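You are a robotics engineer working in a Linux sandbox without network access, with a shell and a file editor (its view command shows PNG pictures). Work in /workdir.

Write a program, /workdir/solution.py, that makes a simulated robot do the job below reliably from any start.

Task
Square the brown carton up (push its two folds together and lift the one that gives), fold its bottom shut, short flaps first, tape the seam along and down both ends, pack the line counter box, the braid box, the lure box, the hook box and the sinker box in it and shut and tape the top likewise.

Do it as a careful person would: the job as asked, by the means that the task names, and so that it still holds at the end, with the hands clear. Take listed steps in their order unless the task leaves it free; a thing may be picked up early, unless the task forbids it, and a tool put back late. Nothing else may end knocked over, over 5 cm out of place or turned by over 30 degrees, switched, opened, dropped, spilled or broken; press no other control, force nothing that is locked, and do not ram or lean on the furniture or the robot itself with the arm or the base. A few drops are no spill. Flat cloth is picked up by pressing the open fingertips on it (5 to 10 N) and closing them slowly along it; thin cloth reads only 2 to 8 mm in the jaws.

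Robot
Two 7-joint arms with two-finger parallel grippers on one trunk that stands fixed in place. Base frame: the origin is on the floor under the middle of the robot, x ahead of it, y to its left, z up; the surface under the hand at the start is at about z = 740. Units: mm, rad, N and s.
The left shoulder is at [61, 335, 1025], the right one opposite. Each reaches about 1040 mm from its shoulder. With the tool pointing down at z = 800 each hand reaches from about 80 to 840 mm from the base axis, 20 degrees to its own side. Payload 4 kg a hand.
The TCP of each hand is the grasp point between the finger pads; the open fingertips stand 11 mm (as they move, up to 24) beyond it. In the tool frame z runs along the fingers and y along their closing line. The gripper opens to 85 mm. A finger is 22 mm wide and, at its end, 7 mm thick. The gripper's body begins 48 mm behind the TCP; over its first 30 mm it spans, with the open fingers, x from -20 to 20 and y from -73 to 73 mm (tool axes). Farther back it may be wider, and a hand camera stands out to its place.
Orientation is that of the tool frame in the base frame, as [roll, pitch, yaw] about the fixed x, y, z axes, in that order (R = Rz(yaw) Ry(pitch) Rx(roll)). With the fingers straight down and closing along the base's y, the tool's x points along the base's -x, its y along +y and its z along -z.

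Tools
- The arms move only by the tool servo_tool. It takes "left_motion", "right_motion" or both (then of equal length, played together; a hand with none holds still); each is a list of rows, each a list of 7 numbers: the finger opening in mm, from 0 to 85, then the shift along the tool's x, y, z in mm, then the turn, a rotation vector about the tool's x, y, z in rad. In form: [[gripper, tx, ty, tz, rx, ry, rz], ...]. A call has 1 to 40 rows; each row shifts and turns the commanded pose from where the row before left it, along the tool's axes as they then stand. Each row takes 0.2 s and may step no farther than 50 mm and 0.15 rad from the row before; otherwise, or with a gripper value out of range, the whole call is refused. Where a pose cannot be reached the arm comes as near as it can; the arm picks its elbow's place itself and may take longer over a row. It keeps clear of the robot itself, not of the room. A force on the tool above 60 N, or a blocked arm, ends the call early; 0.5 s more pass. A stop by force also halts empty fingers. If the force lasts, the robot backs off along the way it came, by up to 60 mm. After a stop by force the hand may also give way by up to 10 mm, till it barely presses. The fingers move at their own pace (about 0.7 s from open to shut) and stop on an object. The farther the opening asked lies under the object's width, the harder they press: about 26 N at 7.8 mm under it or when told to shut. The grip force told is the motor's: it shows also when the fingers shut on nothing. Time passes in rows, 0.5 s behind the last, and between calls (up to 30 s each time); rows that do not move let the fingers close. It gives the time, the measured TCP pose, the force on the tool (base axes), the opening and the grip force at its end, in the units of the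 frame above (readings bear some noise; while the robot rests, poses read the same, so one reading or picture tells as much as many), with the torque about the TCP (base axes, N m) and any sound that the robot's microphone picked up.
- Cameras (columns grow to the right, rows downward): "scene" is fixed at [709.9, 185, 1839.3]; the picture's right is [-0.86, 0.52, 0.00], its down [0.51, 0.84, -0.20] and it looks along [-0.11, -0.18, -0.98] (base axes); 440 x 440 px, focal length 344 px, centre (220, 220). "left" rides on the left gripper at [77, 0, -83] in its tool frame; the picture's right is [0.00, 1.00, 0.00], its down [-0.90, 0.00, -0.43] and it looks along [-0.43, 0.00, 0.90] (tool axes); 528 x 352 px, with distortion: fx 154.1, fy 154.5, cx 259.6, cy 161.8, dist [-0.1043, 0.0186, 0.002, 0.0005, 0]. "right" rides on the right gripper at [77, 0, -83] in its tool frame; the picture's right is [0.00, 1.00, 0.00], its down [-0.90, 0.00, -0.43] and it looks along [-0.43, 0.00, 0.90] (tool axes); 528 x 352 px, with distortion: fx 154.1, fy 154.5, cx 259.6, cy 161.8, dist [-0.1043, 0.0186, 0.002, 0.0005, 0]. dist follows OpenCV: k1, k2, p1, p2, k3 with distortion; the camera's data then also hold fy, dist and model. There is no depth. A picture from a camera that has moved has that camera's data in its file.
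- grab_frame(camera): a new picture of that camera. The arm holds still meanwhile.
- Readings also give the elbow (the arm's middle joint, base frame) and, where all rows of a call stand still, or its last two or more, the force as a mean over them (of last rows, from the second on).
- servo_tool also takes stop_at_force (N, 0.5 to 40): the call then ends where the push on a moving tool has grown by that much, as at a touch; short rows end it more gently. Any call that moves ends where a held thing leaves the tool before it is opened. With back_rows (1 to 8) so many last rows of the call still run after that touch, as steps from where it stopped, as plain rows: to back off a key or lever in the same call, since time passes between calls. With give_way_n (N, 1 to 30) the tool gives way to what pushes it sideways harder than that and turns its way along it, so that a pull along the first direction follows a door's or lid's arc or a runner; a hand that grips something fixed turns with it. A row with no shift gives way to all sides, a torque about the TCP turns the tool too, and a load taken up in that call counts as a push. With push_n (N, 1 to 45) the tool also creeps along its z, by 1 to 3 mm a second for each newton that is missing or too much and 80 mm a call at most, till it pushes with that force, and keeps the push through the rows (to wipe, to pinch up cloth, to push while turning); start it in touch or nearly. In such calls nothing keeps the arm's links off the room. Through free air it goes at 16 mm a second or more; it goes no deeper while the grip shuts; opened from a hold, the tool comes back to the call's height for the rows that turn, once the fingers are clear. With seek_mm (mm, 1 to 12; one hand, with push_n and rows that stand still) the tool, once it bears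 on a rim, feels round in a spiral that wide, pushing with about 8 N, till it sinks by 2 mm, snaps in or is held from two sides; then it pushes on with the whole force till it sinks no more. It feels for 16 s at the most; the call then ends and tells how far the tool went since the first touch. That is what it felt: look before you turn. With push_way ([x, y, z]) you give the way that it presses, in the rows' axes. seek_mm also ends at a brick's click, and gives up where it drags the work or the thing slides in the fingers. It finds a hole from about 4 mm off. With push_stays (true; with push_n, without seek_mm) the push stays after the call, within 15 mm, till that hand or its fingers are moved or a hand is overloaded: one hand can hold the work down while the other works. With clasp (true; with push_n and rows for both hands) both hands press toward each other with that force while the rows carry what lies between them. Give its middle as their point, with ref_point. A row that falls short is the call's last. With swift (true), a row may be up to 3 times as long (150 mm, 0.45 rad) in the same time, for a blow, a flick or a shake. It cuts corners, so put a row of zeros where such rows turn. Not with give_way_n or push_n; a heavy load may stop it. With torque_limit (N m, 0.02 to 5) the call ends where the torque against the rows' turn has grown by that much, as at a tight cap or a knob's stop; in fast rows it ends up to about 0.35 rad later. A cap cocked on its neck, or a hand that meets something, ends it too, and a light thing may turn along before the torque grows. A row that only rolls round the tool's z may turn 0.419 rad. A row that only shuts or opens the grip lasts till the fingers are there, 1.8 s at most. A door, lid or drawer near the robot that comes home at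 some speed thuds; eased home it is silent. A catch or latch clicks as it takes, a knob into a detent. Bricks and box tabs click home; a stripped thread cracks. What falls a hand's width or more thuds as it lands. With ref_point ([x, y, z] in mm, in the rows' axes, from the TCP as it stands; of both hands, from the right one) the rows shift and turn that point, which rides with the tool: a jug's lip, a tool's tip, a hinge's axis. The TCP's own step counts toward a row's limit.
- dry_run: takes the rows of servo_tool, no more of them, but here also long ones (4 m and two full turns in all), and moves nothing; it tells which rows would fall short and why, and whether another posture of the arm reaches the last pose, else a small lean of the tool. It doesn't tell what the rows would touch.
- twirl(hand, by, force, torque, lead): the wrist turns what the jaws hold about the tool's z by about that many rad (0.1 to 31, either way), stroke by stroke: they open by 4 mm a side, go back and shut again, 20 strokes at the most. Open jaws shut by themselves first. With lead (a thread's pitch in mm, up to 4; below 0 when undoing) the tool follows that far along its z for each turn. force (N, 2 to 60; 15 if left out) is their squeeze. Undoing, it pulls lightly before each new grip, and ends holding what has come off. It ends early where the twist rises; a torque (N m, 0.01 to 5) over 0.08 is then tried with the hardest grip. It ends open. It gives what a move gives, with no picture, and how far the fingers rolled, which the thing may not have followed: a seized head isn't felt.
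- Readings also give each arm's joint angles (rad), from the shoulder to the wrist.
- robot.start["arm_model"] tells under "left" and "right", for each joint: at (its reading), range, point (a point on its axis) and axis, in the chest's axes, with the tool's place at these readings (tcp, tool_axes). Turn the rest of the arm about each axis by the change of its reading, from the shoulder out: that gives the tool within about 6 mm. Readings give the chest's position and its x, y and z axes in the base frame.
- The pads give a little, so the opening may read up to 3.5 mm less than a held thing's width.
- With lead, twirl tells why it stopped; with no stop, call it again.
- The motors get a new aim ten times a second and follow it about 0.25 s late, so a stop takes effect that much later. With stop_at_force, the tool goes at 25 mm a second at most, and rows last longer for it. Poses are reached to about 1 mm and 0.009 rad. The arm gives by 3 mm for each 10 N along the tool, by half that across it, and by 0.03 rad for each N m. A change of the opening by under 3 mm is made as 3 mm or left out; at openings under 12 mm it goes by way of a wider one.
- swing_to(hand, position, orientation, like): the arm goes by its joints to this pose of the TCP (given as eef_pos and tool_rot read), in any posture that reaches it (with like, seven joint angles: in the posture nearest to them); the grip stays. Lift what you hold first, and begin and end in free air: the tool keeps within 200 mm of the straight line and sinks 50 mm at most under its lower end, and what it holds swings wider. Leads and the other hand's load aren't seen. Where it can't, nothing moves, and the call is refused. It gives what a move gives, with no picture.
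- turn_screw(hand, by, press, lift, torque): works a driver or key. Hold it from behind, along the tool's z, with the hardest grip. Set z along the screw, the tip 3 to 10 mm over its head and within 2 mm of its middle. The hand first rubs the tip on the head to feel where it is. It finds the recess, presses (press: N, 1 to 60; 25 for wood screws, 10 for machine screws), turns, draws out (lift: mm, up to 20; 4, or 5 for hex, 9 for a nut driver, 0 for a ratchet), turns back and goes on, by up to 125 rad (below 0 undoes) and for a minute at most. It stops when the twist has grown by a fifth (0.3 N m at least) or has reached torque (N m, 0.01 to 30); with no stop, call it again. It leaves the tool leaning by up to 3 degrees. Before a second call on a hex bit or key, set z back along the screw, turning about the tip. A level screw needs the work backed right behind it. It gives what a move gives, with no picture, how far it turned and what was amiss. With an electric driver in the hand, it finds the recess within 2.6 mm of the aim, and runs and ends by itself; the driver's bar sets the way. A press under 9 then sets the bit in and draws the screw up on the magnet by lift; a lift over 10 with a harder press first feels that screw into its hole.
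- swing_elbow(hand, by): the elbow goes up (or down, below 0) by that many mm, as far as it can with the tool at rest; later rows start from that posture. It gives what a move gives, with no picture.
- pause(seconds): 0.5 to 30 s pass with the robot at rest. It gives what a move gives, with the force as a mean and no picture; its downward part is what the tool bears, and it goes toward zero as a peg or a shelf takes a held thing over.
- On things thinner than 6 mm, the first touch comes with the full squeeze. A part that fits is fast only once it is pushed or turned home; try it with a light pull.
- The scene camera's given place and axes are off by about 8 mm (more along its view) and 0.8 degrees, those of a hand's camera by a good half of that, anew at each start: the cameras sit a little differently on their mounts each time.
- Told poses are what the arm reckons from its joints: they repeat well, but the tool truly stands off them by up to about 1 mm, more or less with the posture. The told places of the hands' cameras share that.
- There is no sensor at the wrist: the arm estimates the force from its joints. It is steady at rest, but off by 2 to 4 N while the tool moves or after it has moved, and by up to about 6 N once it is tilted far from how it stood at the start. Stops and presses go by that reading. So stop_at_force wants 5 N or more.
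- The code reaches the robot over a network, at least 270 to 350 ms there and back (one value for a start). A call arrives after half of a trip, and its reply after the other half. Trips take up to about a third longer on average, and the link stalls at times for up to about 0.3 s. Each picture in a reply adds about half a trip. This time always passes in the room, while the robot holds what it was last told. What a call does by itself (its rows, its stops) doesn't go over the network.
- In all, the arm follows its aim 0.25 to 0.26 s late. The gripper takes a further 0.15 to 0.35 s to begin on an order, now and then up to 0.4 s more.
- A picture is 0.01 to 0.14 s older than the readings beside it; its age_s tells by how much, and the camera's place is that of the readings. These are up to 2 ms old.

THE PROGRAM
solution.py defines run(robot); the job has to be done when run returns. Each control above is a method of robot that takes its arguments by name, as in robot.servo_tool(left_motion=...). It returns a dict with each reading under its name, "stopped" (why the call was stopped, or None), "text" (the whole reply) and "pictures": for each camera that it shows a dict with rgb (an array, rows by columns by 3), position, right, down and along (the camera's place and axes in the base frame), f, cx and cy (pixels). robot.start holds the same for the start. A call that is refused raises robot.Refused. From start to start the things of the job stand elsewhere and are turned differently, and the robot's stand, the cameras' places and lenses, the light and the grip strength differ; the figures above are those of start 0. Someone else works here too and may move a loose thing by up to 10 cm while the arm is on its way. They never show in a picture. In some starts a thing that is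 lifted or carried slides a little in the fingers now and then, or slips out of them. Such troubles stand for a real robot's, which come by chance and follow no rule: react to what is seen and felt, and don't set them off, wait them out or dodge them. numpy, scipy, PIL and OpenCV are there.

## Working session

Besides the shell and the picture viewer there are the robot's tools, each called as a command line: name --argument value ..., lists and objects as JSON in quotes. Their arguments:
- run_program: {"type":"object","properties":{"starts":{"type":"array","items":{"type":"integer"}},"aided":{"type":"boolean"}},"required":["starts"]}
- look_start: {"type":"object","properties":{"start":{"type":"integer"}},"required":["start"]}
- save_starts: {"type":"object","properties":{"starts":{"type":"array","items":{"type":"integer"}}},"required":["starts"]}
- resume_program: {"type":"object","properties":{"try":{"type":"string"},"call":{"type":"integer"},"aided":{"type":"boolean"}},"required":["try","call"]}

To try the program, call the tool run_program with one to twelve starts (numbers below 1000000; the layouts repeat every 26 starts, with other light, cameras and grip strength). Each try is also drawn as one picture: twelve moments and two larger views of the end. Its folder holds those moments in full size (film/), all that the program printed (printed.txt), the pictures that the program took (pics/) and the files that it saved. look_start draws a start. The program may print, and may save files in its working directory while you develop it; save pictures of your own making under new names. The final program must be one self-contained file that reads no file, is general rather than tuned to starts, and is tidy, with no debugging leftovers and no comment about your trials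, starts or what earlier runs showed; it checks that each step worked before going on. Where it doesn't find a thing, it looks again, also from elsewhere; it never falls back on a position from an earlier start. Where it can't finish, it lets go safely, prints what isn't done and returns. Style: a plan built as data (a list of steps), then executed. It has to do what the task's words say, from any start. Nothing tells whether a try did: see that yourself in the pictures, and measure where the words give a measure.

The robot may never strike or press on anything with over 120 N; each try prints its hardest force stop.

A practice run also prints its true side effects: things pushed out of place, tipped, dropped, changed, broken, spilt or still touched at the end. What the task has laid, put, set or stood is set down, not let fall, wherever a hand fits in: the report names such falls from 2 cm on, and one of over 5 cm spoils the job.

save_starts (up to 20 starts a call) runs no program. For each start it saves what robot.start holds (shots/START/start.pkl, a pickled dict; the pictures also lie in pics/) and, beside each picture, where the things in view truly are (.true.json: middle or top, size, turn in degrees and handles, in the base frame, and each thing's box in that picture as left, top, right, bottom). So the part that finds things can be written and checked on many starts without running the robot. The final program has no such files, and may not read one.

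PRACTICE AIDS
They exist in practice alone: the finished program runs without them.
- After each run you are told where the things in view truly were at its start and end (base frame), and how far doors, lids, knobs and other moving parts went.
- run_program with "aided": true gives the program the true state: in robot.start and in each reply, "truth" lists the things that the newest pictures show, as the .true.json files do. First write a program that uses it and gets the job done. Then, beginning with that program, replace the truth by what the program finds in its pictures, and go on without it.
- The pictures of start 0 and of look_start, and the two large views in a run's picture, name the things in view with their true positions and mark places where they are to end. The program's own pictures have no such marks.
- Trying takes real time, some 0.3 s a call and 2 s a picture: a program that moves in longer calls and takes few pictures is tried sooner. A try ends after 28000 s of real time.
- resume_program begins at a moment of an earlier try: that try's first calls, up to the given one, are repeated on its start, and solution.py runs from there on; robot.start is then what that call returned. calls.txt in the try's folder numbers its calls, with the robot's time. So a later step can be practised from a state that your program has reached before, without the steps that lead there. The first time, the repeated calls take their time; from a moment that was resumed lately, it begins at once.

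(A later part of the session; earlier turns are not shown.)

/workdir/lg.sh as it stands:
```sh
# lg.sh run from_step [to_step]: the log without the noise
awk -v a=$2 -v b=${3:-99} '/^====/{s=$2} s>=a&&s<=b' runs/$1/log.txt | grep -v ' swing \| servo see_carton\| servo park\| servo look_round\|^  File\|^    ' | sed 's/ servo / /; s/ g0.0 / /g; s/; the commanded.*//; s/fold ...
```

```bash
cd /workdir && cat src/80_pack* src/90_plan* dev/shim.py
```

```text
# ---------------------------------------------------------------- packing

FLOOR = TABLE + 8
SPARE_SLOTS = [(x, side) for x in (0, 15, -15, 60, -50) for side in (1, -1)]


def over_the_flaps(M):
    """The hand's pose raised till what it holds clears the carton's open flaps."""
    return raised(M, ON_BOTTOM + 180 - M[2, 3])


def box_grasp(box, lean, facing, off=0):
    """The hand's pose on a box, from above and closing across it."""
    height = box.size[2] / 2
    return pose((off, 0, max(height + 3, 34 - height)), frame(vec(sin(lean), 0, -cos(lean)), facing * X))


def room_to_take(job, box, M):
    return distances(apply(M, hand_points(box.size[1] + 16)), job.things(box) + job.room()).min()


def slot_pose(job, box, x, y, tilt):
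    """A tilted box in the carton with its lowest edge just over the floor, or over the box that lies there."""
    W = job.carton.middle()
    below = first_hit(apply(W, (x, y, 100)), -Z[None], [part for other in job.packed for part in other.blocks()])[0]
    base = max(100 - below, FLOOR - ON_BOTTOM)
    return W @ pose((x, y, base + 3 + box.size[1] / 2 * abs(sin(tilt))), turn(X, tilt)) @ pose((0, 0, box.size[2] / 2))


def packing_way(job, box, x, side):
    """The best way to take a box and set it in the carton, or None: hand, the box's turn, grasp and the box's goal.

    The hand is nearly as wide as the carton, so it has to tilt to bring the box near the long wall on that side.
    """
    inside = job.carton.shaft() + [part for other in job.packed for part in other.blocks()]
    slots = {tilt: [slot_pose(job, box, x, side * (y + 1.3 * tilt), side * tilt) for y in range(0, 15, 2)]
             for tilt in (15, 11, 7, 3)}
    chains, ways = job.arms.chain, []
    for lean, facing, off in itertools.product(range(-20, 21, 5), (1, -1), {0, -12 * np.sign(round(x / 60))}):
        grasp = box_grasp(box, lean, facing, off)
        shape = np.vstack([apply(grasp, hand_points(box.size[1] + 7)), outline([(pose(3 * Z), box.size / 2)], 9)])
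        takes = {turned: box.place() @ upright(0, 0, 0, turned) @ grasp for turned in (0, 180)}
        frees = {turned: room_to_take(job, box, taken) for turned, taken in takes.items()}
        for tilt, goals in slots.items():
            rooms = distances(np.vstack([apply(M, shape) for M in goals]), inside).reshape(len(goals), -1).min(axis=1)
            room, goal = rooms.max(), goals[rooms.argmax()]
            for (turned, taken), hand in itertools.product(takes.items(), HANDS):
                path = [raised(taken, 90), taken, raised(taken, 90), over_the_flaps(goal @ grasp), goal @ grasp]
                free, reach = frees[turned], chains[hand].spare_reach(*path)
                mark = 3 * min(room, 5) + 2 * min(free, 8) + min(reach, 30) / 3 + tilt - abs(lean) / 10 - abs(off) / 6
                if room > 0 and free > -6 and reach > 0:
                    ways.append((mark, path, (hand, turned, grasp, goal)))
    ways.sort(key=lambda way: -way[0])
    return next((way for _, path, way in ways[:12] if chains[way[0]].postures(path, job.arms.joints(way[0]))), None)


def take_box(job, box, hand, turned, grasp, later):
    """Take a box off the table; False if it was not where it had been seen or the jaws did not get it."""
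    arms, before, width = job.arms, box.place(), box.size[1]
    taken = before @ upright(0, 0, 0, turned) @ grasp
    job.park(OTHER[hand])
    arms.opening[hand] = width + 16
    arms.travel(hand, [raised(taken, 90), taken, raised(taken, 90)], later)
    if max(apart(job.see(box, [hand]), before)) > 10:
        return False
    taken = box.place() @ upright(0, 0, 0, turned) @ grasp
    arms.move(**{hand: raised(taken, 35)}, speed=100)
    if arms.go(**{hand: taken}, speed=25, rest=1, guard=12):
        arms.grip(**{hand: width - 4})
        if abs(arms.width(hand) - width + 0.5) < 2:
            box.put(arms.pose(hand) @ inverse(grasp))
            job.pick(hand, box)
            arms.move(**{hand: raised(taken, 90)}, speed=100)
            return True
        arms.grip(**{hand: width + 16})
    arms.move(**{hand: raised(taken, 90)})
    return False


def hand_over(job, box):
    """Set a box that neither hand can bring to its slot down in a free place that both reach."""
    arms, here = job.arms, box.place()

    def room(hand, M):
        return min(room_to_take(job, box, M), arms.chain[hand].spare_reach(M, raised(M, 90)) / 2, 25)

    hand, grasp = max(((hand, box_grasp(box, lean, facing)) for hand in HANDS for lean in (0, -20, 20) for facing in (1, -1)),
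                      key=lambda way: room(way[0], here @ way[1]))
    spots = [upright(*(a + b) / 2, here[2, 3], yaw_of(here) + turned) for turned in (0, -45, 45, 90)
             for a, b in itertools.combinations_with_replacement(job.box_places, 2)]
    spot = max(spots, key=lambda M: min(room(hand, M @ grasp), room(OTHER[hand], M @ box_grasp(box, 0, 1))))
    if take_box(job, box, hand, 0, grasp, [raised(spot @ grasp, 90), spot @ grasp]):
        arms.travel(hand, [raised(spot @ grasp, 90), spot @ grasp])
        arms.go(**{hand: raised(spot @ grasp, 1)}, speed=25, rest=1, guard=12)
        job.let_go(hand, box.size[1] + 16, spot)
        arms.move(**{hand: raised(arms.aim[hand], 90)})


def laid_flat(box, goal):
    """Where a box comes to lie that is let go at a goal."""
    lowest = outline([(goal, box.size / 2)], 2)[:, 2].min()
    return upright(*goal[:2, 3], lowest - 3 + box.size[2] / 2, yaw_of(goal))


def set_box_in(job, box, hand, goal):
    """Carry the held box over the carton, lower it into its slot and let go."""
    arms, slot = job.arms, inverse(job.carton.middle()) @ goal
    planned = goal @ inverse(job.grasp[hand])
    arms.travel(hand, [over_the_flaps(planned), planned])
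    for aside in (0, 4, -4, 0):
        job.see_carton()
        goal = job.carton.middle() @ pose(aside * Y) @ slot
        slid = apply(inverse(job.grasp[hand]), job.present_grasp(hand)[:3, 3])
        planned = goal @ pose((0, 0, -slid[2])) @ inverse(job.grasp[hand])
        arms.move(**{hand: [over_the_flaps(planned), raised(planned, 70)]}, speed=80)
        arms.go(**{hand: planned}, speed=25, rest=1, guard=12)
        if arms.pose(hand)[2, 3] < planned[2, 3] + 8:
            break
        arms.move(**{hand: over_the_flaps(planned)}, speed=80)
    else:
        raise Trouble('the %s does not go down into the carton' % box.name)
    job.let_go(hand, box.size[1] + 7, laid_flat(box, goal @ pose(slid[0] * X)))
    arms.move(**{hand: over_the_flaps(arms.aim[hand])}, speed=100)


def see_inside(job, box, hand):
    """Fit a box in the carton to what a hand's camera sees from above; False if it is not seen there."""
    job.see_carton()
    views, W, first = job.take(hand), job.carton.middle(), box.state.copy()
    others = job.carton.blocks() + [part for other in job.packed if other is not box for part in other.blocks()]
    for span, step, turns in ((21, 3, range(-12, 13, 4)), (102, 6, range(0, 180, 10))):
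        search(box, views, span, step, turns, others)
        refine([box], views, others)
        edges, colour = agreement(box, views, others)
        if edges > 0.35 and colour > 0.1 and (np.abs(apply(inverse(W), box.place()[:3, 3])[:2]) < (95, 60)).all():
            return True
        box.state = np.r_[W[:2, 3], first[2:]]
    box.state = first
    return False


def sweep(job, box):
    """Push a box in the carton against the far wall, to make room for the next row.

    The shut fingers go down beside it and open.  The hand's other side then bears on the carton, which stays put.
    """
    arms = job.arms
    for attempt in range(TRIES):
        corners = apply(inverse(job.carton.middle()), outline(box.blocks(), 2))
        x, side = np.clip(corners[:, 0].mean(), -42, 42), corners[:, 1].max()
        if side < -17 or side > 25:
            return
        R, y = frame(-Z, -np.sign(x) * X), max(side + 16 + 4 * attempt, 6)
        beside = hand_at(vec(x, y, -22), turn(X, (y - 6) / 1.8) @ R, (0, 0, 24))
        way = [pose((x, 0, 172), turn(X, -20) @ R), pose((x, 0, 90), turn(X, -4) @ R), raised(beside, 35), beside,
               hand_at(vec(x, 6, -22), R, (0, 0, 24))]
        hand = max(HANDS, key=lambda hand: arms.chain[hand].spare_reach(*job.carton.middle() @ way))
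        job.park(OTHER[hand])
        arms.opening[hand] = 0
        arms.travel(hand, list(job.carton.middle() @ way))
        job.see_carton()
        way = list(job.carton.middle() @ way)
        arms.move(**{hand: way[:3]}, speed=80)
        if arms.go(**{hand: way[3:]}, speed=25, guard=12):
            for opening in (14, 28, 42, 0):
                arms.grip(**{hand: opening})
            box.put(pose((-21 - side) * job.carton.middle()[:3, 1]) @ box.place())
        arms.move(**{hand: way[2::-1]}, speed=100)
        see_inside(job, box, hand)


def pack(job, name, slot):
    """Pack a box in its slot, or if that is not free in another one."""
    arms, box = job.arms, job.boxes[name]
    slots = [slot]
    for _ in range(2 * TRIES):
        job.see_carton()
        job.see(box, HANDS)
        way = next(filter(None, (packing_way(job, box, *slot) for slot in slots)), None)
        try:
            if way is None:
                slots = [slot] + SPARE_SLOTS
                hand_over(job, box)
                continue
            hand, turned, grasp, goal = way
            if not take_box(job, box, hand, turned, grasp, [over_the_flaps(goal @ grasp), goal @ grasp]):
                continue
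            set_box_in(job, box, hand, goal)
            see_inside(job, box, hand)
        except Lost:
            hand, = job.held
            job.let_go(hand, box.size[1] + 7, job.under(hand, TABLE + box.size[2] / 2))
            arms.move(**{hand: over_the_flaps(arms.aim[hand])}, speed=100)
            if way is None or job.sight(box, job.take()):
                continue
            box.put(laid_flat(box, goal))
            arms.travel(hand, [over_the_flaps(goal @ grasp)])
            if not see_inside(job, box, hand):
                box.state[2] = TABLE + box.size[2] / 2
                continue
        job.packed.append(box)
        if slot[1] < 0:
            sweep(job, box)
        return
    raise Trouble('the %s cannot be packed' % name)


def clear_hands(job):
    job.arms.grip(left=85, right=85)
    for hand in HANDS:
        job.park(hand)


# ---------------------------------------------------------------- the plan

# A box's slot is its x in the carton and its row: -1 is the far one, 1 the near one.
PLAN = [
    ('look round', look_round),
    ('slide the flat carton to a free place', slide_flat),
    ('bring the tape gun within reach', draw_gun_near),
    ('square the carton up', square_up),
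    ('stand the carton bottom up', stand_up),
    ('fold the short flaps of the bottom', fold_short_flaps),
    ('fold the long flaps of the bottom', fold_long_flaps),
    ('tape the bottom', tape_seam),
    ('turn the carton over', turn_over),
    ('pack the line counter box', pack, 'line counter box', (-48, -1)),
    ('pack the braid box', pack, 'braid box', (48, -1)),
    ('pack the lure box', pack, 'lure box', (-38, 1)),
    ('pack the hook box', pack, 'hook box', (60, 1)),
    ('pack the sinker box', pack, 'sinker box', (-2, 1)),
    ('fold the short flaps of the top', fold_short_flaps),
    ('fold the long flaps of the top', fold_long_flaps),
    ('tape the top', tape_seam),
    ('push the tape gun back to its place', push_gun_home),
    ('take the hands away', clear_hands),
]


def give_up(job):
    """Set down what is held and draw the hands back, as far as that can be done."""
    arms = job.arms
    for hand in HANDS:
        try:
            if job.held.get(hand) is job.gun:
                lay_gun_down(job)
            elif hand in job.held:
                arms.go(**{hand: raised(arms.aim[hand], TABLE - arms.aim[hand][2, 3])}, speed=25, guard=8)
                job.let_go(hand, min(arms.width(hand) + 10, 85), job.under(hand, job.held[hand].state[2]))
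            arms.go(**{hand: arms.aim[hand] @ pose((0, 0, -100))}, speed=25, guard=15)
            job.park(hand)
        except (Trouble, job.robot.Refused) as trouble:
            print('The %s hand stays where it is: %s.' % (hand, trouble))


def run(robot):
    job = Job(robot)
    for number, (_, step, *details) in enumerate(PLAN):
        try:
            step(job, *details)
        except (Trouble, robot.Refused) as trouble:
            print('Stopped: %s.  Not done: %s.' % (trouble, '; '.join(entry[0] for entry in PLAN[number:])))
            give_up(job)
            return
    print('The carton is packed and taped.')

# ================= dev shim
import pickle, base64, time, traceback
np.set_printoptions(precision=1, suppress=True, linewidth=200, sign=' ')
FIRST, LAST, STATE, OVERRIDE = 0, 99, None, False
class Dev: log=None; truth={}; calls=0; pics=0; looks=[]; step=-1; states={}; t=0; worst={}
def LOG(*a): print(*a, file=Dev.log, flush=True)
def I(v): return ' '.join('%.0f' % x for x in np.ravel(v))
class Proxy:
    def __init__(s, r):
        s._r=r; s.Refused=r.Refused; s.start=dict(r.start)
        if 'left_eef_pos' not in s.start: s.start=dict(r.pause(seconds=0.5)); Dev.calls+=1
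        for k in START0: s.start.setdefault(k, START0[k])
    def __getattr__(s, n):
        f=getattr(s._r, n)
        def g(**k):
            Dev.calls+=1
            try: r=f(**k)
            except s.Refused as e:
                Dev.calls-=1; LOG(Dev.calls, n, 'REFUSED', str(e)[:60], I(k.get('position',[])), I(100*np.array(k.get('like',[])))); raise
            if n=='grab_frame':
                r['pictures'][k['camera']]['number']=Dev.pics; Dev.pics+=1
                Dev.truth.update({t['name'].replace('brown carton ',''): t for t in r.get('truth', [])})
            elif n=='dry_run':
                if 'would fall short: row' in r['text']: LOG(Dev.calls,'dry', re.search(r'would fall short: (.{0,70})', r['text']).group(1))
            else:
                Dev.t=r['time_s']; hs=[h for h in HANDS if h+'_motion' in k or k.get('hand')==h] or HANDS
                fr=traceback.extract_stack(); who=[x for x in fr if x.name not in ('g','go','move','grip','travel','glide','swing','wait','stand_by','roll','squeeze')][-1]
                x=[l for l in r['text'].split('\n') if 'heard' in l or 'out of reach' in l]
                LOG(Dev.calls, '%.0fs'%r['time_s'], n[:5], who.name, *['%s %s F %s g%.1f'%(h[0].upper(), I(r[h+'_eef_pos']), I(r[h+'_force']), r[h+'_grip_width'])+(' q[%s]'%I(100*np.array(r[h+'_joint angles']))) for h in hs], ('LIKE '+I(100*(np.array(r[k['hand']+'_joint angles'])-k['like']))+' elbow %.0f'%Dev.job.arms.chain[k['hand']].forward(k['like'])[1][3,2]) if n=='swing_to' and np.abs(np.array(r[k['hand']+'_joint angles'])-k['like']).max()>0.25 else '', ('STOP %d '%len(k.get(hs[0]+'_motion',[]))+r['stopped'][:60]) if r['stopped'] else '', *[l[:110] for l in x])
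            return r
        return g
def model_points(al):
    a = np.radians(al); w = vec(-np.cos(a), 0, np.sin(a)); o = vec(np.sin(a), 0, np.cos(a)); P = {}
    for nm, c, h in (('front', vec(110, 0, -2), 51), ('back', vec(110, 0, 2) + 150 * w, 51), ('right', 75 * w - 2 * o, 47), ('left', vec(220, 0, 0) + 75 * w + 2 * o, 47)):
        P[nm + ' bottom flap'] = c + h * Y; P[nm + ' top flap'] = c - h * Y
    P['right wall'] = vec(0, 0, 0); P['back wall'] = 150 * w; P['left wall'] = 150 * w + 220 * X
    return P, w
def true_carton(c):
    t=Dev.truth; al=[t[k]['now'] if k!='back wall' else 180-t[k]['now'] for k in t if k.endswith('wall')]
    al=al[0] if al else getattr(Dev,'al',90); Dev.al=al
    P,w=model_points(al); ks=[k for k in P if k in t]
    if len(ks)<3: return None
    A,B=np.array([P[k] for k in ks]),np.array([t[k]['pivot'] for k in ks])
    u,sv,vt=np.linalg.svd((B-B.mean(0)).T@(A-A.mean(0))); R=u@np.diag([1,1,np.linalg.det(u@vt)])@vt
    if sv[1]<500: return None
    F=pose(B.mean(0)-R@A.mean(0),R); s=c.state.copy()
    if c.lying:
        M=F@pose((35,0,0)); s[[0,1,3,6]]=M[0,3],M[1,3],yaw_of(M),al
        return s, np.degrees(np.arccos(min(1,R[2,2])))
    K=F@pose(P['left wall']/2); x=K[:3,0]*np.sign(K[:3,0]@c.place()[:3,0]); W=upright(*K[:3,3],np.degrees(np.arctan2(x[1],x[0])))
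    d=W[:3,:3].T@R@w; d*=np.sign(d[1]); s[:7]=*W[:3,3],yaw_of(W),0,0,np.degrees(np.arctan2(d[1],d[0]))
    for k in ks:
        if k.endswith('flap'):
            p=apply(inverse(W),t[k]['pivot']); side=(0 if p[0]>0 else 2) if abs(p[0])>90 else (1 if p[1]>0 else 3)
            s[(7 if p[2]>0 else 11)+side]=t[k]['now']
    return s, np.degrees(np.arccos(min(1,abs(R[2,1]))))
def snapshot(job): return pickle.dumps({k:(v.__dict__ if isinstance(v,Thing) else {n:b.__dict__ for n,b in v.items()} if k=='boxes' else [b.name for b in v] if k=='packed' else {h:b.name for h,b in v.items()} if k=='held' else v) for k,v in job.__dict__.items() if k not in ('robot','arms')})
def restore(job, data):
    d=pickle.loads(data); job.carton.__dict__.update(d.pop('carton')); job.gun.__dict__.update(d.pop('gun'))
    for n,b in d.pop('boxes').items(): job.boxes[n].__dict__.update({k:v for k,v in b.items() if k!='paint'})
    all_={t.name:t for t in (job.carton,job.gun,*job.boxes.values())}
    job.packed=[all_[n] for n in d.pop('packed')]; job.held={h:all_[n] for h,n in d.pop('held').items()}; job.__dict__.update(d)
_take,_sc,_sight,_glimpse,_inside=Job.take,Job.sight_carton,Job.sight,Job.glimpse,see_inside
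def take(job,*cameras):
    Dev.truth={}; n=Dev.pics; V=_take(job,*cameras); arms=job.arms.body('left')+job.arms.body('right')
    for i,v in enumerate(V): v.meta=(v.camera,n+i,arms)
    Dev.looks.append(dict(kind='take',step=Dev.step,views=[v.meta for v in V],job=snapshot(job),truth=dict(Dev.truth))); Dev.last=V
    return V
def sight_carton(job,views,unknown):
    c=job.carton; rec=Dev.looks[-1]; rec.update(kind='carton',unknown=unknown); t0=time.process_time(); ok=_sc(job,views,unknown); t=true_carton(c)
    msg='  SEE carton #%d %s %.0fs a%.2f  %s | %s'%(len(Dev.looks)-1,'' if ok else 'FAIL',time.process_time()-t0,agreement(c,views)[0],I(c.state[[0,1,3]]),I(c.state[6:11]))
    if t:
        rec['true']=t[0]; e=c.state-t[0]; e[:2]=e[:2]@turn(Z,c.state[3])[:2,:2]; big=max(np.abs(e[:2]).max()/5,abs(e[3])/2.5,abs(e[6])/5,np.abs(e[7:11]).max()/9)
        msg+=' err %s | %s tilt %.0f %s'%(e[[0,1,3]],I(e[6:11]),t[1],'BAD' if big>1 else '')
        if OVERRIDE and (big>1 or not ok): c.state[:]=t[0]; ok=True; print('bad carton look',len(Dev.looks)-1,'step',Dev.step)
    LOG(msg); return ok
def thing_error(b):
    t=Dev.truth.get(b.name)
    if not t or not isinstance(b,Box): return None
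    M=b.place(); return np.r_[(M[:3,3]-t['centre'])@M[:3,:3],(yaw_of(M)-t['yaw']+90)%180-90,t.get('tilt',0)]
def sight(job,thing,views):
    Dev.looks[-1].update(kind='thing',name=thing.name); t0=time.process_time(); ok=_sight(job,thing,views); e=thing_error(thing)
    LOG('  SEE %s #%d %s %.0fs a%s %s'%(thing.name,len(Dev.looks)-1,'' if ok else 'FAIL',time.process_time()-t0,I(100*np.array(agreement(thing,views,job.things(thing,*job.packed)))),thing.state[[0,1,3]]),'' if e is None else 'err %s'%e)
    if OVERRIDE and e is not None and (not ok or np.abs(e[[0,1,3]]).max()>5):
        t=Dev.truth[thing.name]; thing.put(upright(*t['centre'],t['yaw'])); ok=True; print('bad box look',len(Dev.looks)-1)
    return ok
def glimpse(job,hand):
    r=_glimpse(job,hand); th=job.held[hand]; Dev.looks[-1].update(kind='held',hand=hand); t=Dev.truth.get(th.name)
    LOG('  SEE held #%d'%(len(Dev.looks)-1),th.name,r,I(100*np.array(agreement(th,Dev.last))),t and apply(inverse(job.arms.pose(hand)@job.grasp[hand]),t['centre']))
    return r
def see_inside(job,box,hand):
    r=_inside(job,box,hand); Dev.looks[-1].update(kind='inside',name=box.name); e=thing_error(box)
    LOG('  SEE inside #%d'%(len(Dev.looks)-1),box.name,r,I(100*np.array(agreement(box,Dev.last,job.carton.blocks()))),'at',I(apply(inverse(job.carton.middle()),box.place()[:3,3])),'%.0f'%((box.state[3]-job.carton.state[3]+90)%180-90),'err',e)
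    return r
Job.take,Job.sight_carton,Job.sight,Job.glimpse=take,sight_carton,sight,glimpse
def after_step(job):
    if Dev.step==0:
        Dev.truth={k:v for l in Dev.looks for k,v in l['truth'].items()}; t=true_carton(job.carton)
        LOG('  mounts',*[np.round(m,1) for m in job.mounts.values()]); LOG('  gun',job.gun.state[[0,1,3]])
        if t: LOG('  flat err',(job.carton.state-t[0])[[0,1,3]],*[(b.name[:2],None if thing_error(b) is None else thing_error(b)[[0,1,3]]) for b in job.boxes.values()])
def extra(job): pass
def run(robot):
    Dev.log=open('log.txt','w'); job=Job(Proxy(robot)); Dev.job=job
    if STATE:
        st=pickle.loads(base64.b64decode(STATE)); restore(job,st['job']); job.arms.opening=st['opening']; job.arms.aim=st['aim']; job.arms.load=st['load']; job.first_glimpse=getattr(job,'first_glimpse',{}); Dev.calls+=st['calls']
        job.arms.chain={h:Chain(st['model'],h) for h in HANDS}; model=st['model']
    else: model={k:job.robot.start[k] for k in START0}
    try:
        for Dev.step,(name,step,*details) in list(enumerate(PLAN))[FIRST:LAST+1]:
            LOG('==== %d %s'%(Dev.step,name)); step(job,*details); after_step(job)
            Dev.states[Dev.step+1]=dict(job=snapshot(job),opening=dict(job.arms.opening),aim=dict(job.arms.aim),load=dict(job.arms.load),calls=Dev.calls,model=model)
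        extra(job); print('done',Dev.step)
    except Exception as e:
        print('FAILED step',Dev.step,repr(e)[:200]); LOG(traceback.format_exc())
    pickle.dump(dict(looks=Dev.looks,states=Dev.states),open('dev.pkl','wb'))
```

```bash
cd /workdir && bash lg.sh 051_start117 3 3 | cut -c1-220
```

```text
==== 3 square the carton up
58 127s pop_open L 753 214 820 F 2 -1 0 g50.8  
60 130s pop_open R 527 -125 850 F -0 -2 0 g50.4  
  SEE carton #10  1s a0.58  640 41 56 | 2 0 0 0 0 err [-0.2 -0.2  0. ] | 0 0 0 0 0 tilt 0 
64 133s pop_open L 752 210 805 F 0 -1 -0 g50.8 R 527 -127 804 F 0 -2 -0 g50.4  
65 135s pop_open L 752 210 763 F 1 0 1 g50.4 R 528 -127 763 F -0 -0 -0 g50.4  
66 137s pop_open L 748 208 765 F 6 8 0 g50.8 R 533 -119 762 F -5 -11 0 g50.8  
67 139s pop_open L 748 209 783 F 8 6 -1 g50.8 R 534 -118 779 F -6 -10 1 g50.8  
68 141s pop_open L 746 210 786 F 13 16 0 g50.8 R 535 -116 778 F -15 -20 2 g50.4  
69 145s pop_open L 743 202 766 F 10 12 -1 g50.8 R 540 -108 838 F -9 -12 7 g50.8  
  SEE carton #11  1s a0.57  635 38 57 | 32 0 0 0 0 err [-0.3  0.2 -0.2] | -1 0 0 0 0 tilt 1 
73 154s pop_open L 746 202 766 F 2 1 -0 g50.8 R 544 -103 837 F -1 -2 1 g50.4  
74 156s pop_open L 753 214 765 F 1 -1 2 g50.4 R 535 -116 819 F -1 -2 1 g50.4  
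75 157s pop_open L 753 213 821 F 1 -0 -2 g50.8 R 527 -127 920 F -1 0 1 g50.4  
  SEE carton #12  1s a0.60  637 38 56 | 25 0 0 0 0 err [ 0.1  0.1  0. ] | -0 0 0 0 0 tilt 0 
80 162s overbend L 750 210 857 F 2 0 1 g50.8  
82 166s overbend R 531 -122 877 F -2 -2 -0 g55.5  
83 168s overbend L 749 206 766 F 1 -1 -1 g50.8 R 548 -94 820 F -1 -2 -2 g55.5  
84 173s overbend L 674 96 765 F 1 2 0 g50.8 R 549 -94 905 F -1 -6 0 g56.0  
85 176s overbend R 549 -94 901 F -1 -6 3 g58.0  
86 178s overbend L 738 191 963 F 1 -0 -3 g50.8  
87 183s overbend R 598 -21 856 F -1 -0 1 g54.8  
88 214s pause overbend L 738 191 963 F 2 -1 -3 g50.8 R 598 -21 856 F -1 -0 1 g54.8  
89 220s overbend R 538 -109 986 F -0 -2 -1 g54.8  
  SEE carton #13 FAIL 5s a0.15  562 -74 56 | 88 0 0 0 0 err [-186.2    2.1    0.3] | 51 0 0 0 0 tilt 0 BAD
  SEE carton #14 FAIL 6s a0.13  562 -74 56 | 88 0 0 0 0 err [-186.1    2.1    0.3] | 51 0 0 0 0 tilt 0 BAD
  SEE carton #15 FAIL 6s a0.13  562 -74 56 | 88 0 0 0 0 err [-186.2    2.2    0.3] | 51 0 0 0 0 tilt 0 BAD
Traceback (most recent call last):
<run_path>.Trouble: the carton is not to be seen
```

View /workdir/v.png

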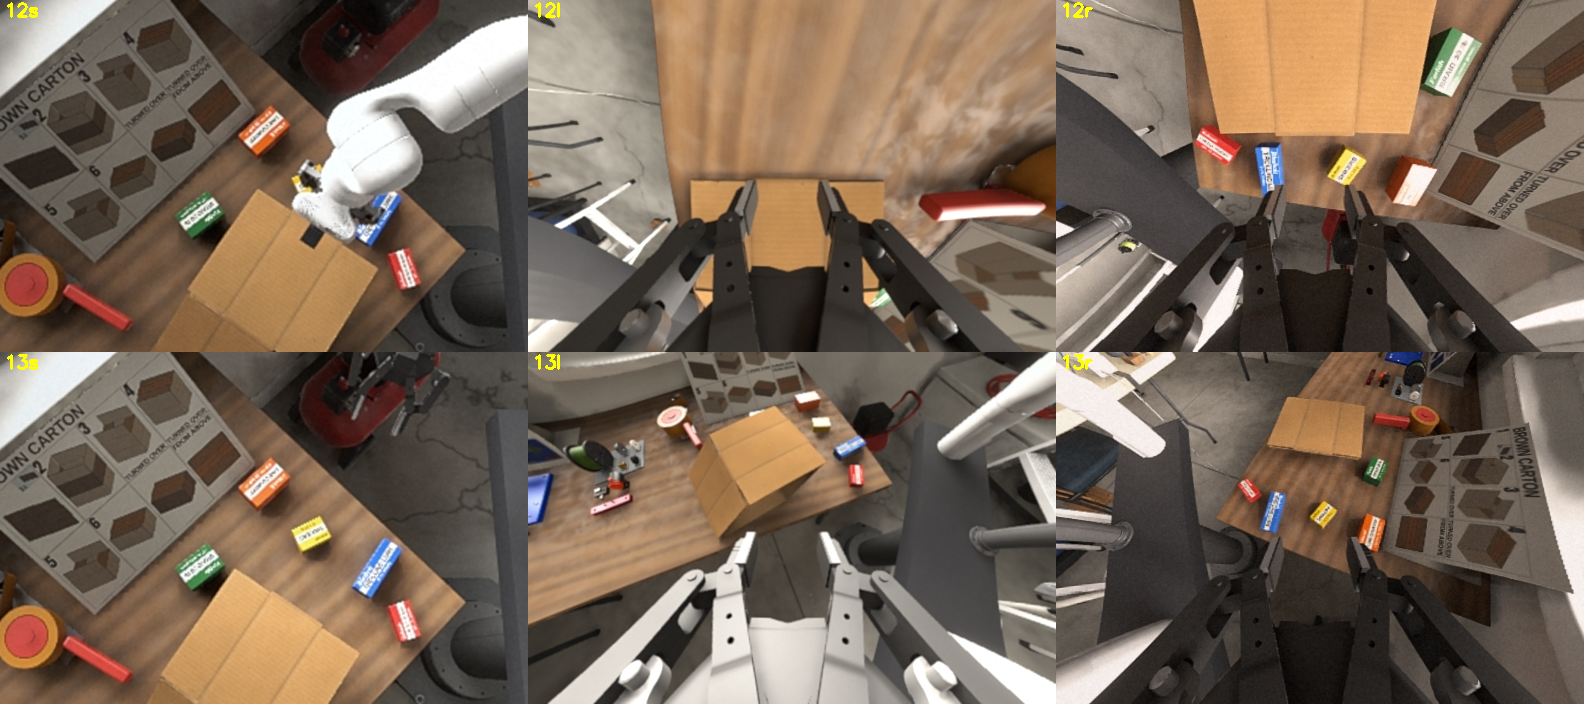

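```bash
cd /workdir && for r in 051_start108 051_start111 051_start112 051_start113 051_start114 051_start142 050_start11 050_start21 050_start24 050_start3 045_start5 045_start2; do echo $r; bash lg.sh $r 3 3 | grep -A12 "overbend L.*R" | grep -v "^--" | head -9 | cut -c1-130 | grep -v pause; done 2>&1 | head -120
```

```text
051_start108
55 135s overbend L 739 285 767 F 2 -0 2 g50.5 R 483 30 822 F -0 -1 -1 g55.1  
56 141s overbend L 645 192 766 F -0 1 1 g50.5 R 484 30 906 F 0 -1 1 g56.4  
57 142s overbend R 485 31 902 F -1 -0 6 g56.8  
58 145s overbend L 726 273 963 F 3 0 -0 g50.5  
59 148s overbend R 521 66 894 F 1 -1 2 g55.4  STOP 20 stopped in row 11 (right hand): the held thing left the tool
60 152s overbend R 546 93 859 F -2 -1 6 g55.4  
62 188s overbend R 471 18 985 F 0 0 -1 g55.1  
  SEE carton #9  2s a0.57  505 51 45 | 92 0 0 0 0 err [ 0.8  0.1  0.2] | -1 0 0 0 0 tilt 0 
051_start111
86 170s overbend L 769 251 766 F 0 -0 1 g50.3 R 560 -43 822 F -1 -0 1 g55.8  
87 176s overbend L 693 144 765 F 2 1 -0 g50.3 R 560 -42 906 F -2 -2 2 g56.9  
88 178s overbend R 560 -42 902 F -2 -2 8 g57.3  
89 180s overbend L 759 237 963 F 1 -1 -0 g50.3  
90 184s overbend R 590 -0 893 F -1 -1 3 g55.8  STOP 20 stopped in row 11 (right hand): the held thing left the tool
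91 188s overbend R 612 30 859 F -1 -1 5 g53.4  
93 224s overbend R 550 -57 985 F -2 0 -0 g56.6  
  SEE carton #14  2s a0.49  581 -16 54 | 93 0 0 0 0 err [ 1.5  1.1 -0.2] | -0 0 0 0 0 tilt 0 
051_start112
73 161s overbend L 728 338 767 F 1 -1 0 g49.6 R 562 18 819 F 1 -0 0 g54.8  
74 167s overbend L 667 221 766 F 0 1 2 g49.6 R 562 19 906 F 0 0 -0 g56.0  
75 168s overbend R 562 19 902 F 1 1 6 g56.0  
76 171s overbend L 719 324 964 F 1 1 0 g49.6  
77 174s overbend R 587 66 891 F 1 -0 3 g55.6  STOP 20 stopped in row 11 (right hand): the held thing left the tool
78 178s overbend R 602 97 858 F 0 -1 4 g55.2  
80 214s overbend R 553 4 986 F 0 1 -1 g54.8  
  SEE carton #11  2s a0.51  575 46 62 | 93 0 0 0 0 err [-0.6  1.4 -0.3] | 0 0 0 0 0 tilt 0 
051_start113
57 131s overbend L 704 284 767 F 0 0 -1 g50.3 R 419 59 820 F -2 -0 -0 g55.3  
58 137s overbend L 600 201 766 F 3 3 -1 g50.3 R 421 60 906 F -1 1 -0 g55.6  
59 138s overbend R 422 61 902 F -2 -1 4 g55.9  
60 141s overbend L 690 273 964 F 0 1 -0 g50.3  
61 146s overbend R 490 115 859 F -3 -2 4 g55.3  
63 182s overbend R 406 48 985 F 0 1 -2 g55.3  
  SEE carton #9  2s a0.50  445 77 38 | 93 0 0 0 0 err [-0.  -0.3 -0.2] | 0 0 0 0 0 tilt 0 
051_start114
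84 158s overbend L 784 309 767 F -1 -0 -0 g49.5 R 550 33 819 F -0 -2 0 g55.4  
85 163s overbend L 699 210 765 F 2 1 -1 g49.5 R 550 34 905 F -4 -3 2 g56.6  
86 165s overbend R 551 35 902 F -4 -3 7 g56.6  
87 168s overbend L 772 296 962 F 0 1 -2 g49.5  
88 170s overbend R 573 59 900 F -1 -1 0 g55.0  STOP 20 stopped in row 7 (right hand): the held thing left the tool;
89 175s overbend R 607 102 859 F -2 -4 5 g54.2  
91 211s overbend R 538 21 984 F -2 -1 -2 g53.8  
  SEE carton #13  2s a0.56  570 57 50 | 93 0 0 0 0 err [ 0.9 -0.2 -0.1] | 0 0 0 0 0 tilt 0 
051_start142
71 150s overbend L 772 226 767 F -1 0 -0 g50.4 R 515 -27 819 F 0 -0 0 g54.7  
72 156s overbend L 678 134 764 F 0 3 -2 g50.4 R 516 -26 905 F -1 -1 0 g56.9  
73 157s overbend R 516 -25 901 F -4 -1 8 g56.9  
74 160s overbend L 760 214 963 F -1 -1 -1 g50.4  
75 163s overbend R 543 1 897 F 1 -0 2 g54.7  STOP 20 stopped in row 8 (right hand): the held thing left the tool;
76 168s overbend R 578 34 858 F -2 -1 6 g55.3  
78 204s overbend R 502 -39 985 F 1 2 1 g54.7  
  SEE carton #11  2s a0.56  538 -4 45 | 93 0 0 0 0 err [-0.1  0.3 -0. ] | 0 0 0 0 0 tilt 0 
050_start11
83 170s overbend L 777 278 766 F -0 0 0 g50.5 R 590 -31 820 F 1 -1 -2 g55.2  
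84 175s overbend L 709 166 764 F 1 5 -1 g50.5 R 590 -31 907 F 1 -2 -2 g56.0  
85 177s overbend R 590 -30 902 F -0 -4 2 g56.0  
86 180s overbend L 768 264 962 F -0 -1 -0 g50.5  
87 185s overbend R 636 46 859 F 0 -2 -0 g55.2  
89 221s overbend R 581 -46 985 F 1 -0 -3 g55.2  
  SEE carton #13  2s a0.53  606 -2 58 | 93 0 0 0 0 err [ 0.6  0.7 -0.1] | -0 0 0 0 0 tilt 0 
050_start21
85 173s overbend L 779 292 765 F 1 -3 0 g50.4 R 609 -26 821 F -0 0 -0 g55.6  
86 179s overbend L 717 176 764 F 2 2 2 g50.4 R 608 -25 906 F -1 -2 1 g56.0  
87 181s overbend R 608 -24 902 F -2 -2 7 g56.0  
88 184s overbend L 771 276 962 F 1 -0 -0 g50.4  
89 186s overbend R 631 18 893 F -1 0 4 g56.0  STOP 20 stopped in row 10 (right hand): the held thing left the tool
90 190s overbend R 651 52 859 F -1 -2 6 g55.6  
92 226s overbend R 600 -40 986 F -0 0 -1 g55.3  
  SEE carton #13  2s a0.52  622 1 62 | 93 0 0 0 0 err [-0.9 -0.8  0.1] | 0 0 0 0 0 tilt 0 
050_start24
83 163s overbend L 758 181 765 F 0 1 1 g49.6 R 529 -101 818 F 1 -1 -0 g55.2  
84 169s overbend L 675 79 764 F 1 3 2 g49.6 R 530 -100 906 F 1 1 1 g58.0  
85 170s overbend R 530 -100 902 F -0 2 8 g57.5  
86 173s overbend L 747 166 962 F -1 0 -1 g49.6  
87 176s overbend R 569 -52 886 F 2 1 3 g55.2  STOP 20 stopped in row 13 (right hand): the held thing left the tool
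88 180s overbend R 585 -32 858 F -1 -1 7 g55.2  
90 216s overbend R 518 -113 985 F 4 -0 -2 g54.7  
  SEE carton #13  2s a0.52  548 -75 51 | 93 0 0 0 0 err [-0.2 -0.6  0. ] | 0 0 0 0 0 tilt 0 
050_start3
55 134s overbend L 654 318 767 F 2 -2 -1 g50.3 R 397 63 819 F -0 1 -2 g55.1  
56 139s overbend L 559 224 765 F 1 -0 -0 g50.3 R 397 64 906 F -1 -2 0 g56.2  
57 141s overbend R 398 64 902 F -1 -2 7 g56.2  
58 144s overbend L 640 305 964 F 1 -1 -0 g50.3  
59 147s overbend R 427 93 896 F 0 -1 -0 g55.5  STOP 20 stopped in row 9 (right hand): the held thing left the tool;
60 151s overbend R 459 126 859 F -1 -3 8 g55.5  
62 187s overbend R 383 51 985 F 1 -0 -1 g55.1  
  SEE carton #9  2s a0.60  419 87 44 | 92 0 0 0 0 err [ 0.7  0.4 -0.3] | -1 0 0 0 0 tilt 0 
045_start5
83 177s overbend L 725 351 766 F 1 0 0 g49.7 R 561 32 829 F -1 -0 2 g55.1 
84 183s overbend L 666 236 766 F 2 4 1 g49.7 R 562 33 906 F -1 -2 -0 g55.6 
85 184s overbend R 562 34 902 F -1 -3 6 g55.9 
86 188s overbend L 719 338 964 F -0 -0 0 g49.7 
87 192s overbend R 602 112 859 F -1 -2 8 g55.6 
89 229s overbend R 552 17 985 F -1 -1 -0 g55.1 
  SEE carton #13  2s a0.58  576 60 63 | 92 0 0 0 0 err [-0.7  0.7  0.1] | -0 0 0 0 0 tilt 0 
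045_start2
83 163s overbend L 769 207 766 F -1 -0 0 g50.4 R 510 -44 821 F 1 -1 -1 g55.7 
84 169s overbend L 675 116 765 F 4 3 0 g50.4 R 511 -43 906 F -1 -2 -1 g56.8 
85 170s overbend R 510 -42 902 F -2 -3 4 g56.8 
86 173s overbend L 757 195 963 F 0 1 -1 g50.4 
87 177s overbend R 552 -3 892 F -1 -0 -1 g55.2 STOP 20 stopped in row 12 (right hand): the held thing left the tool
88 180s overbend R 574 18 858 F -1 -1 5 g55.7 
90 216s overbend R 498 -56 986 F 0 -0 -2 g55.2 
  SEE carton #13  2s a0.53  538 -19 44 | 90 0 0 0 0 err [ 7.1  1.2  0. ] | -3 0 0 0 0 tilt 0 BAD
```

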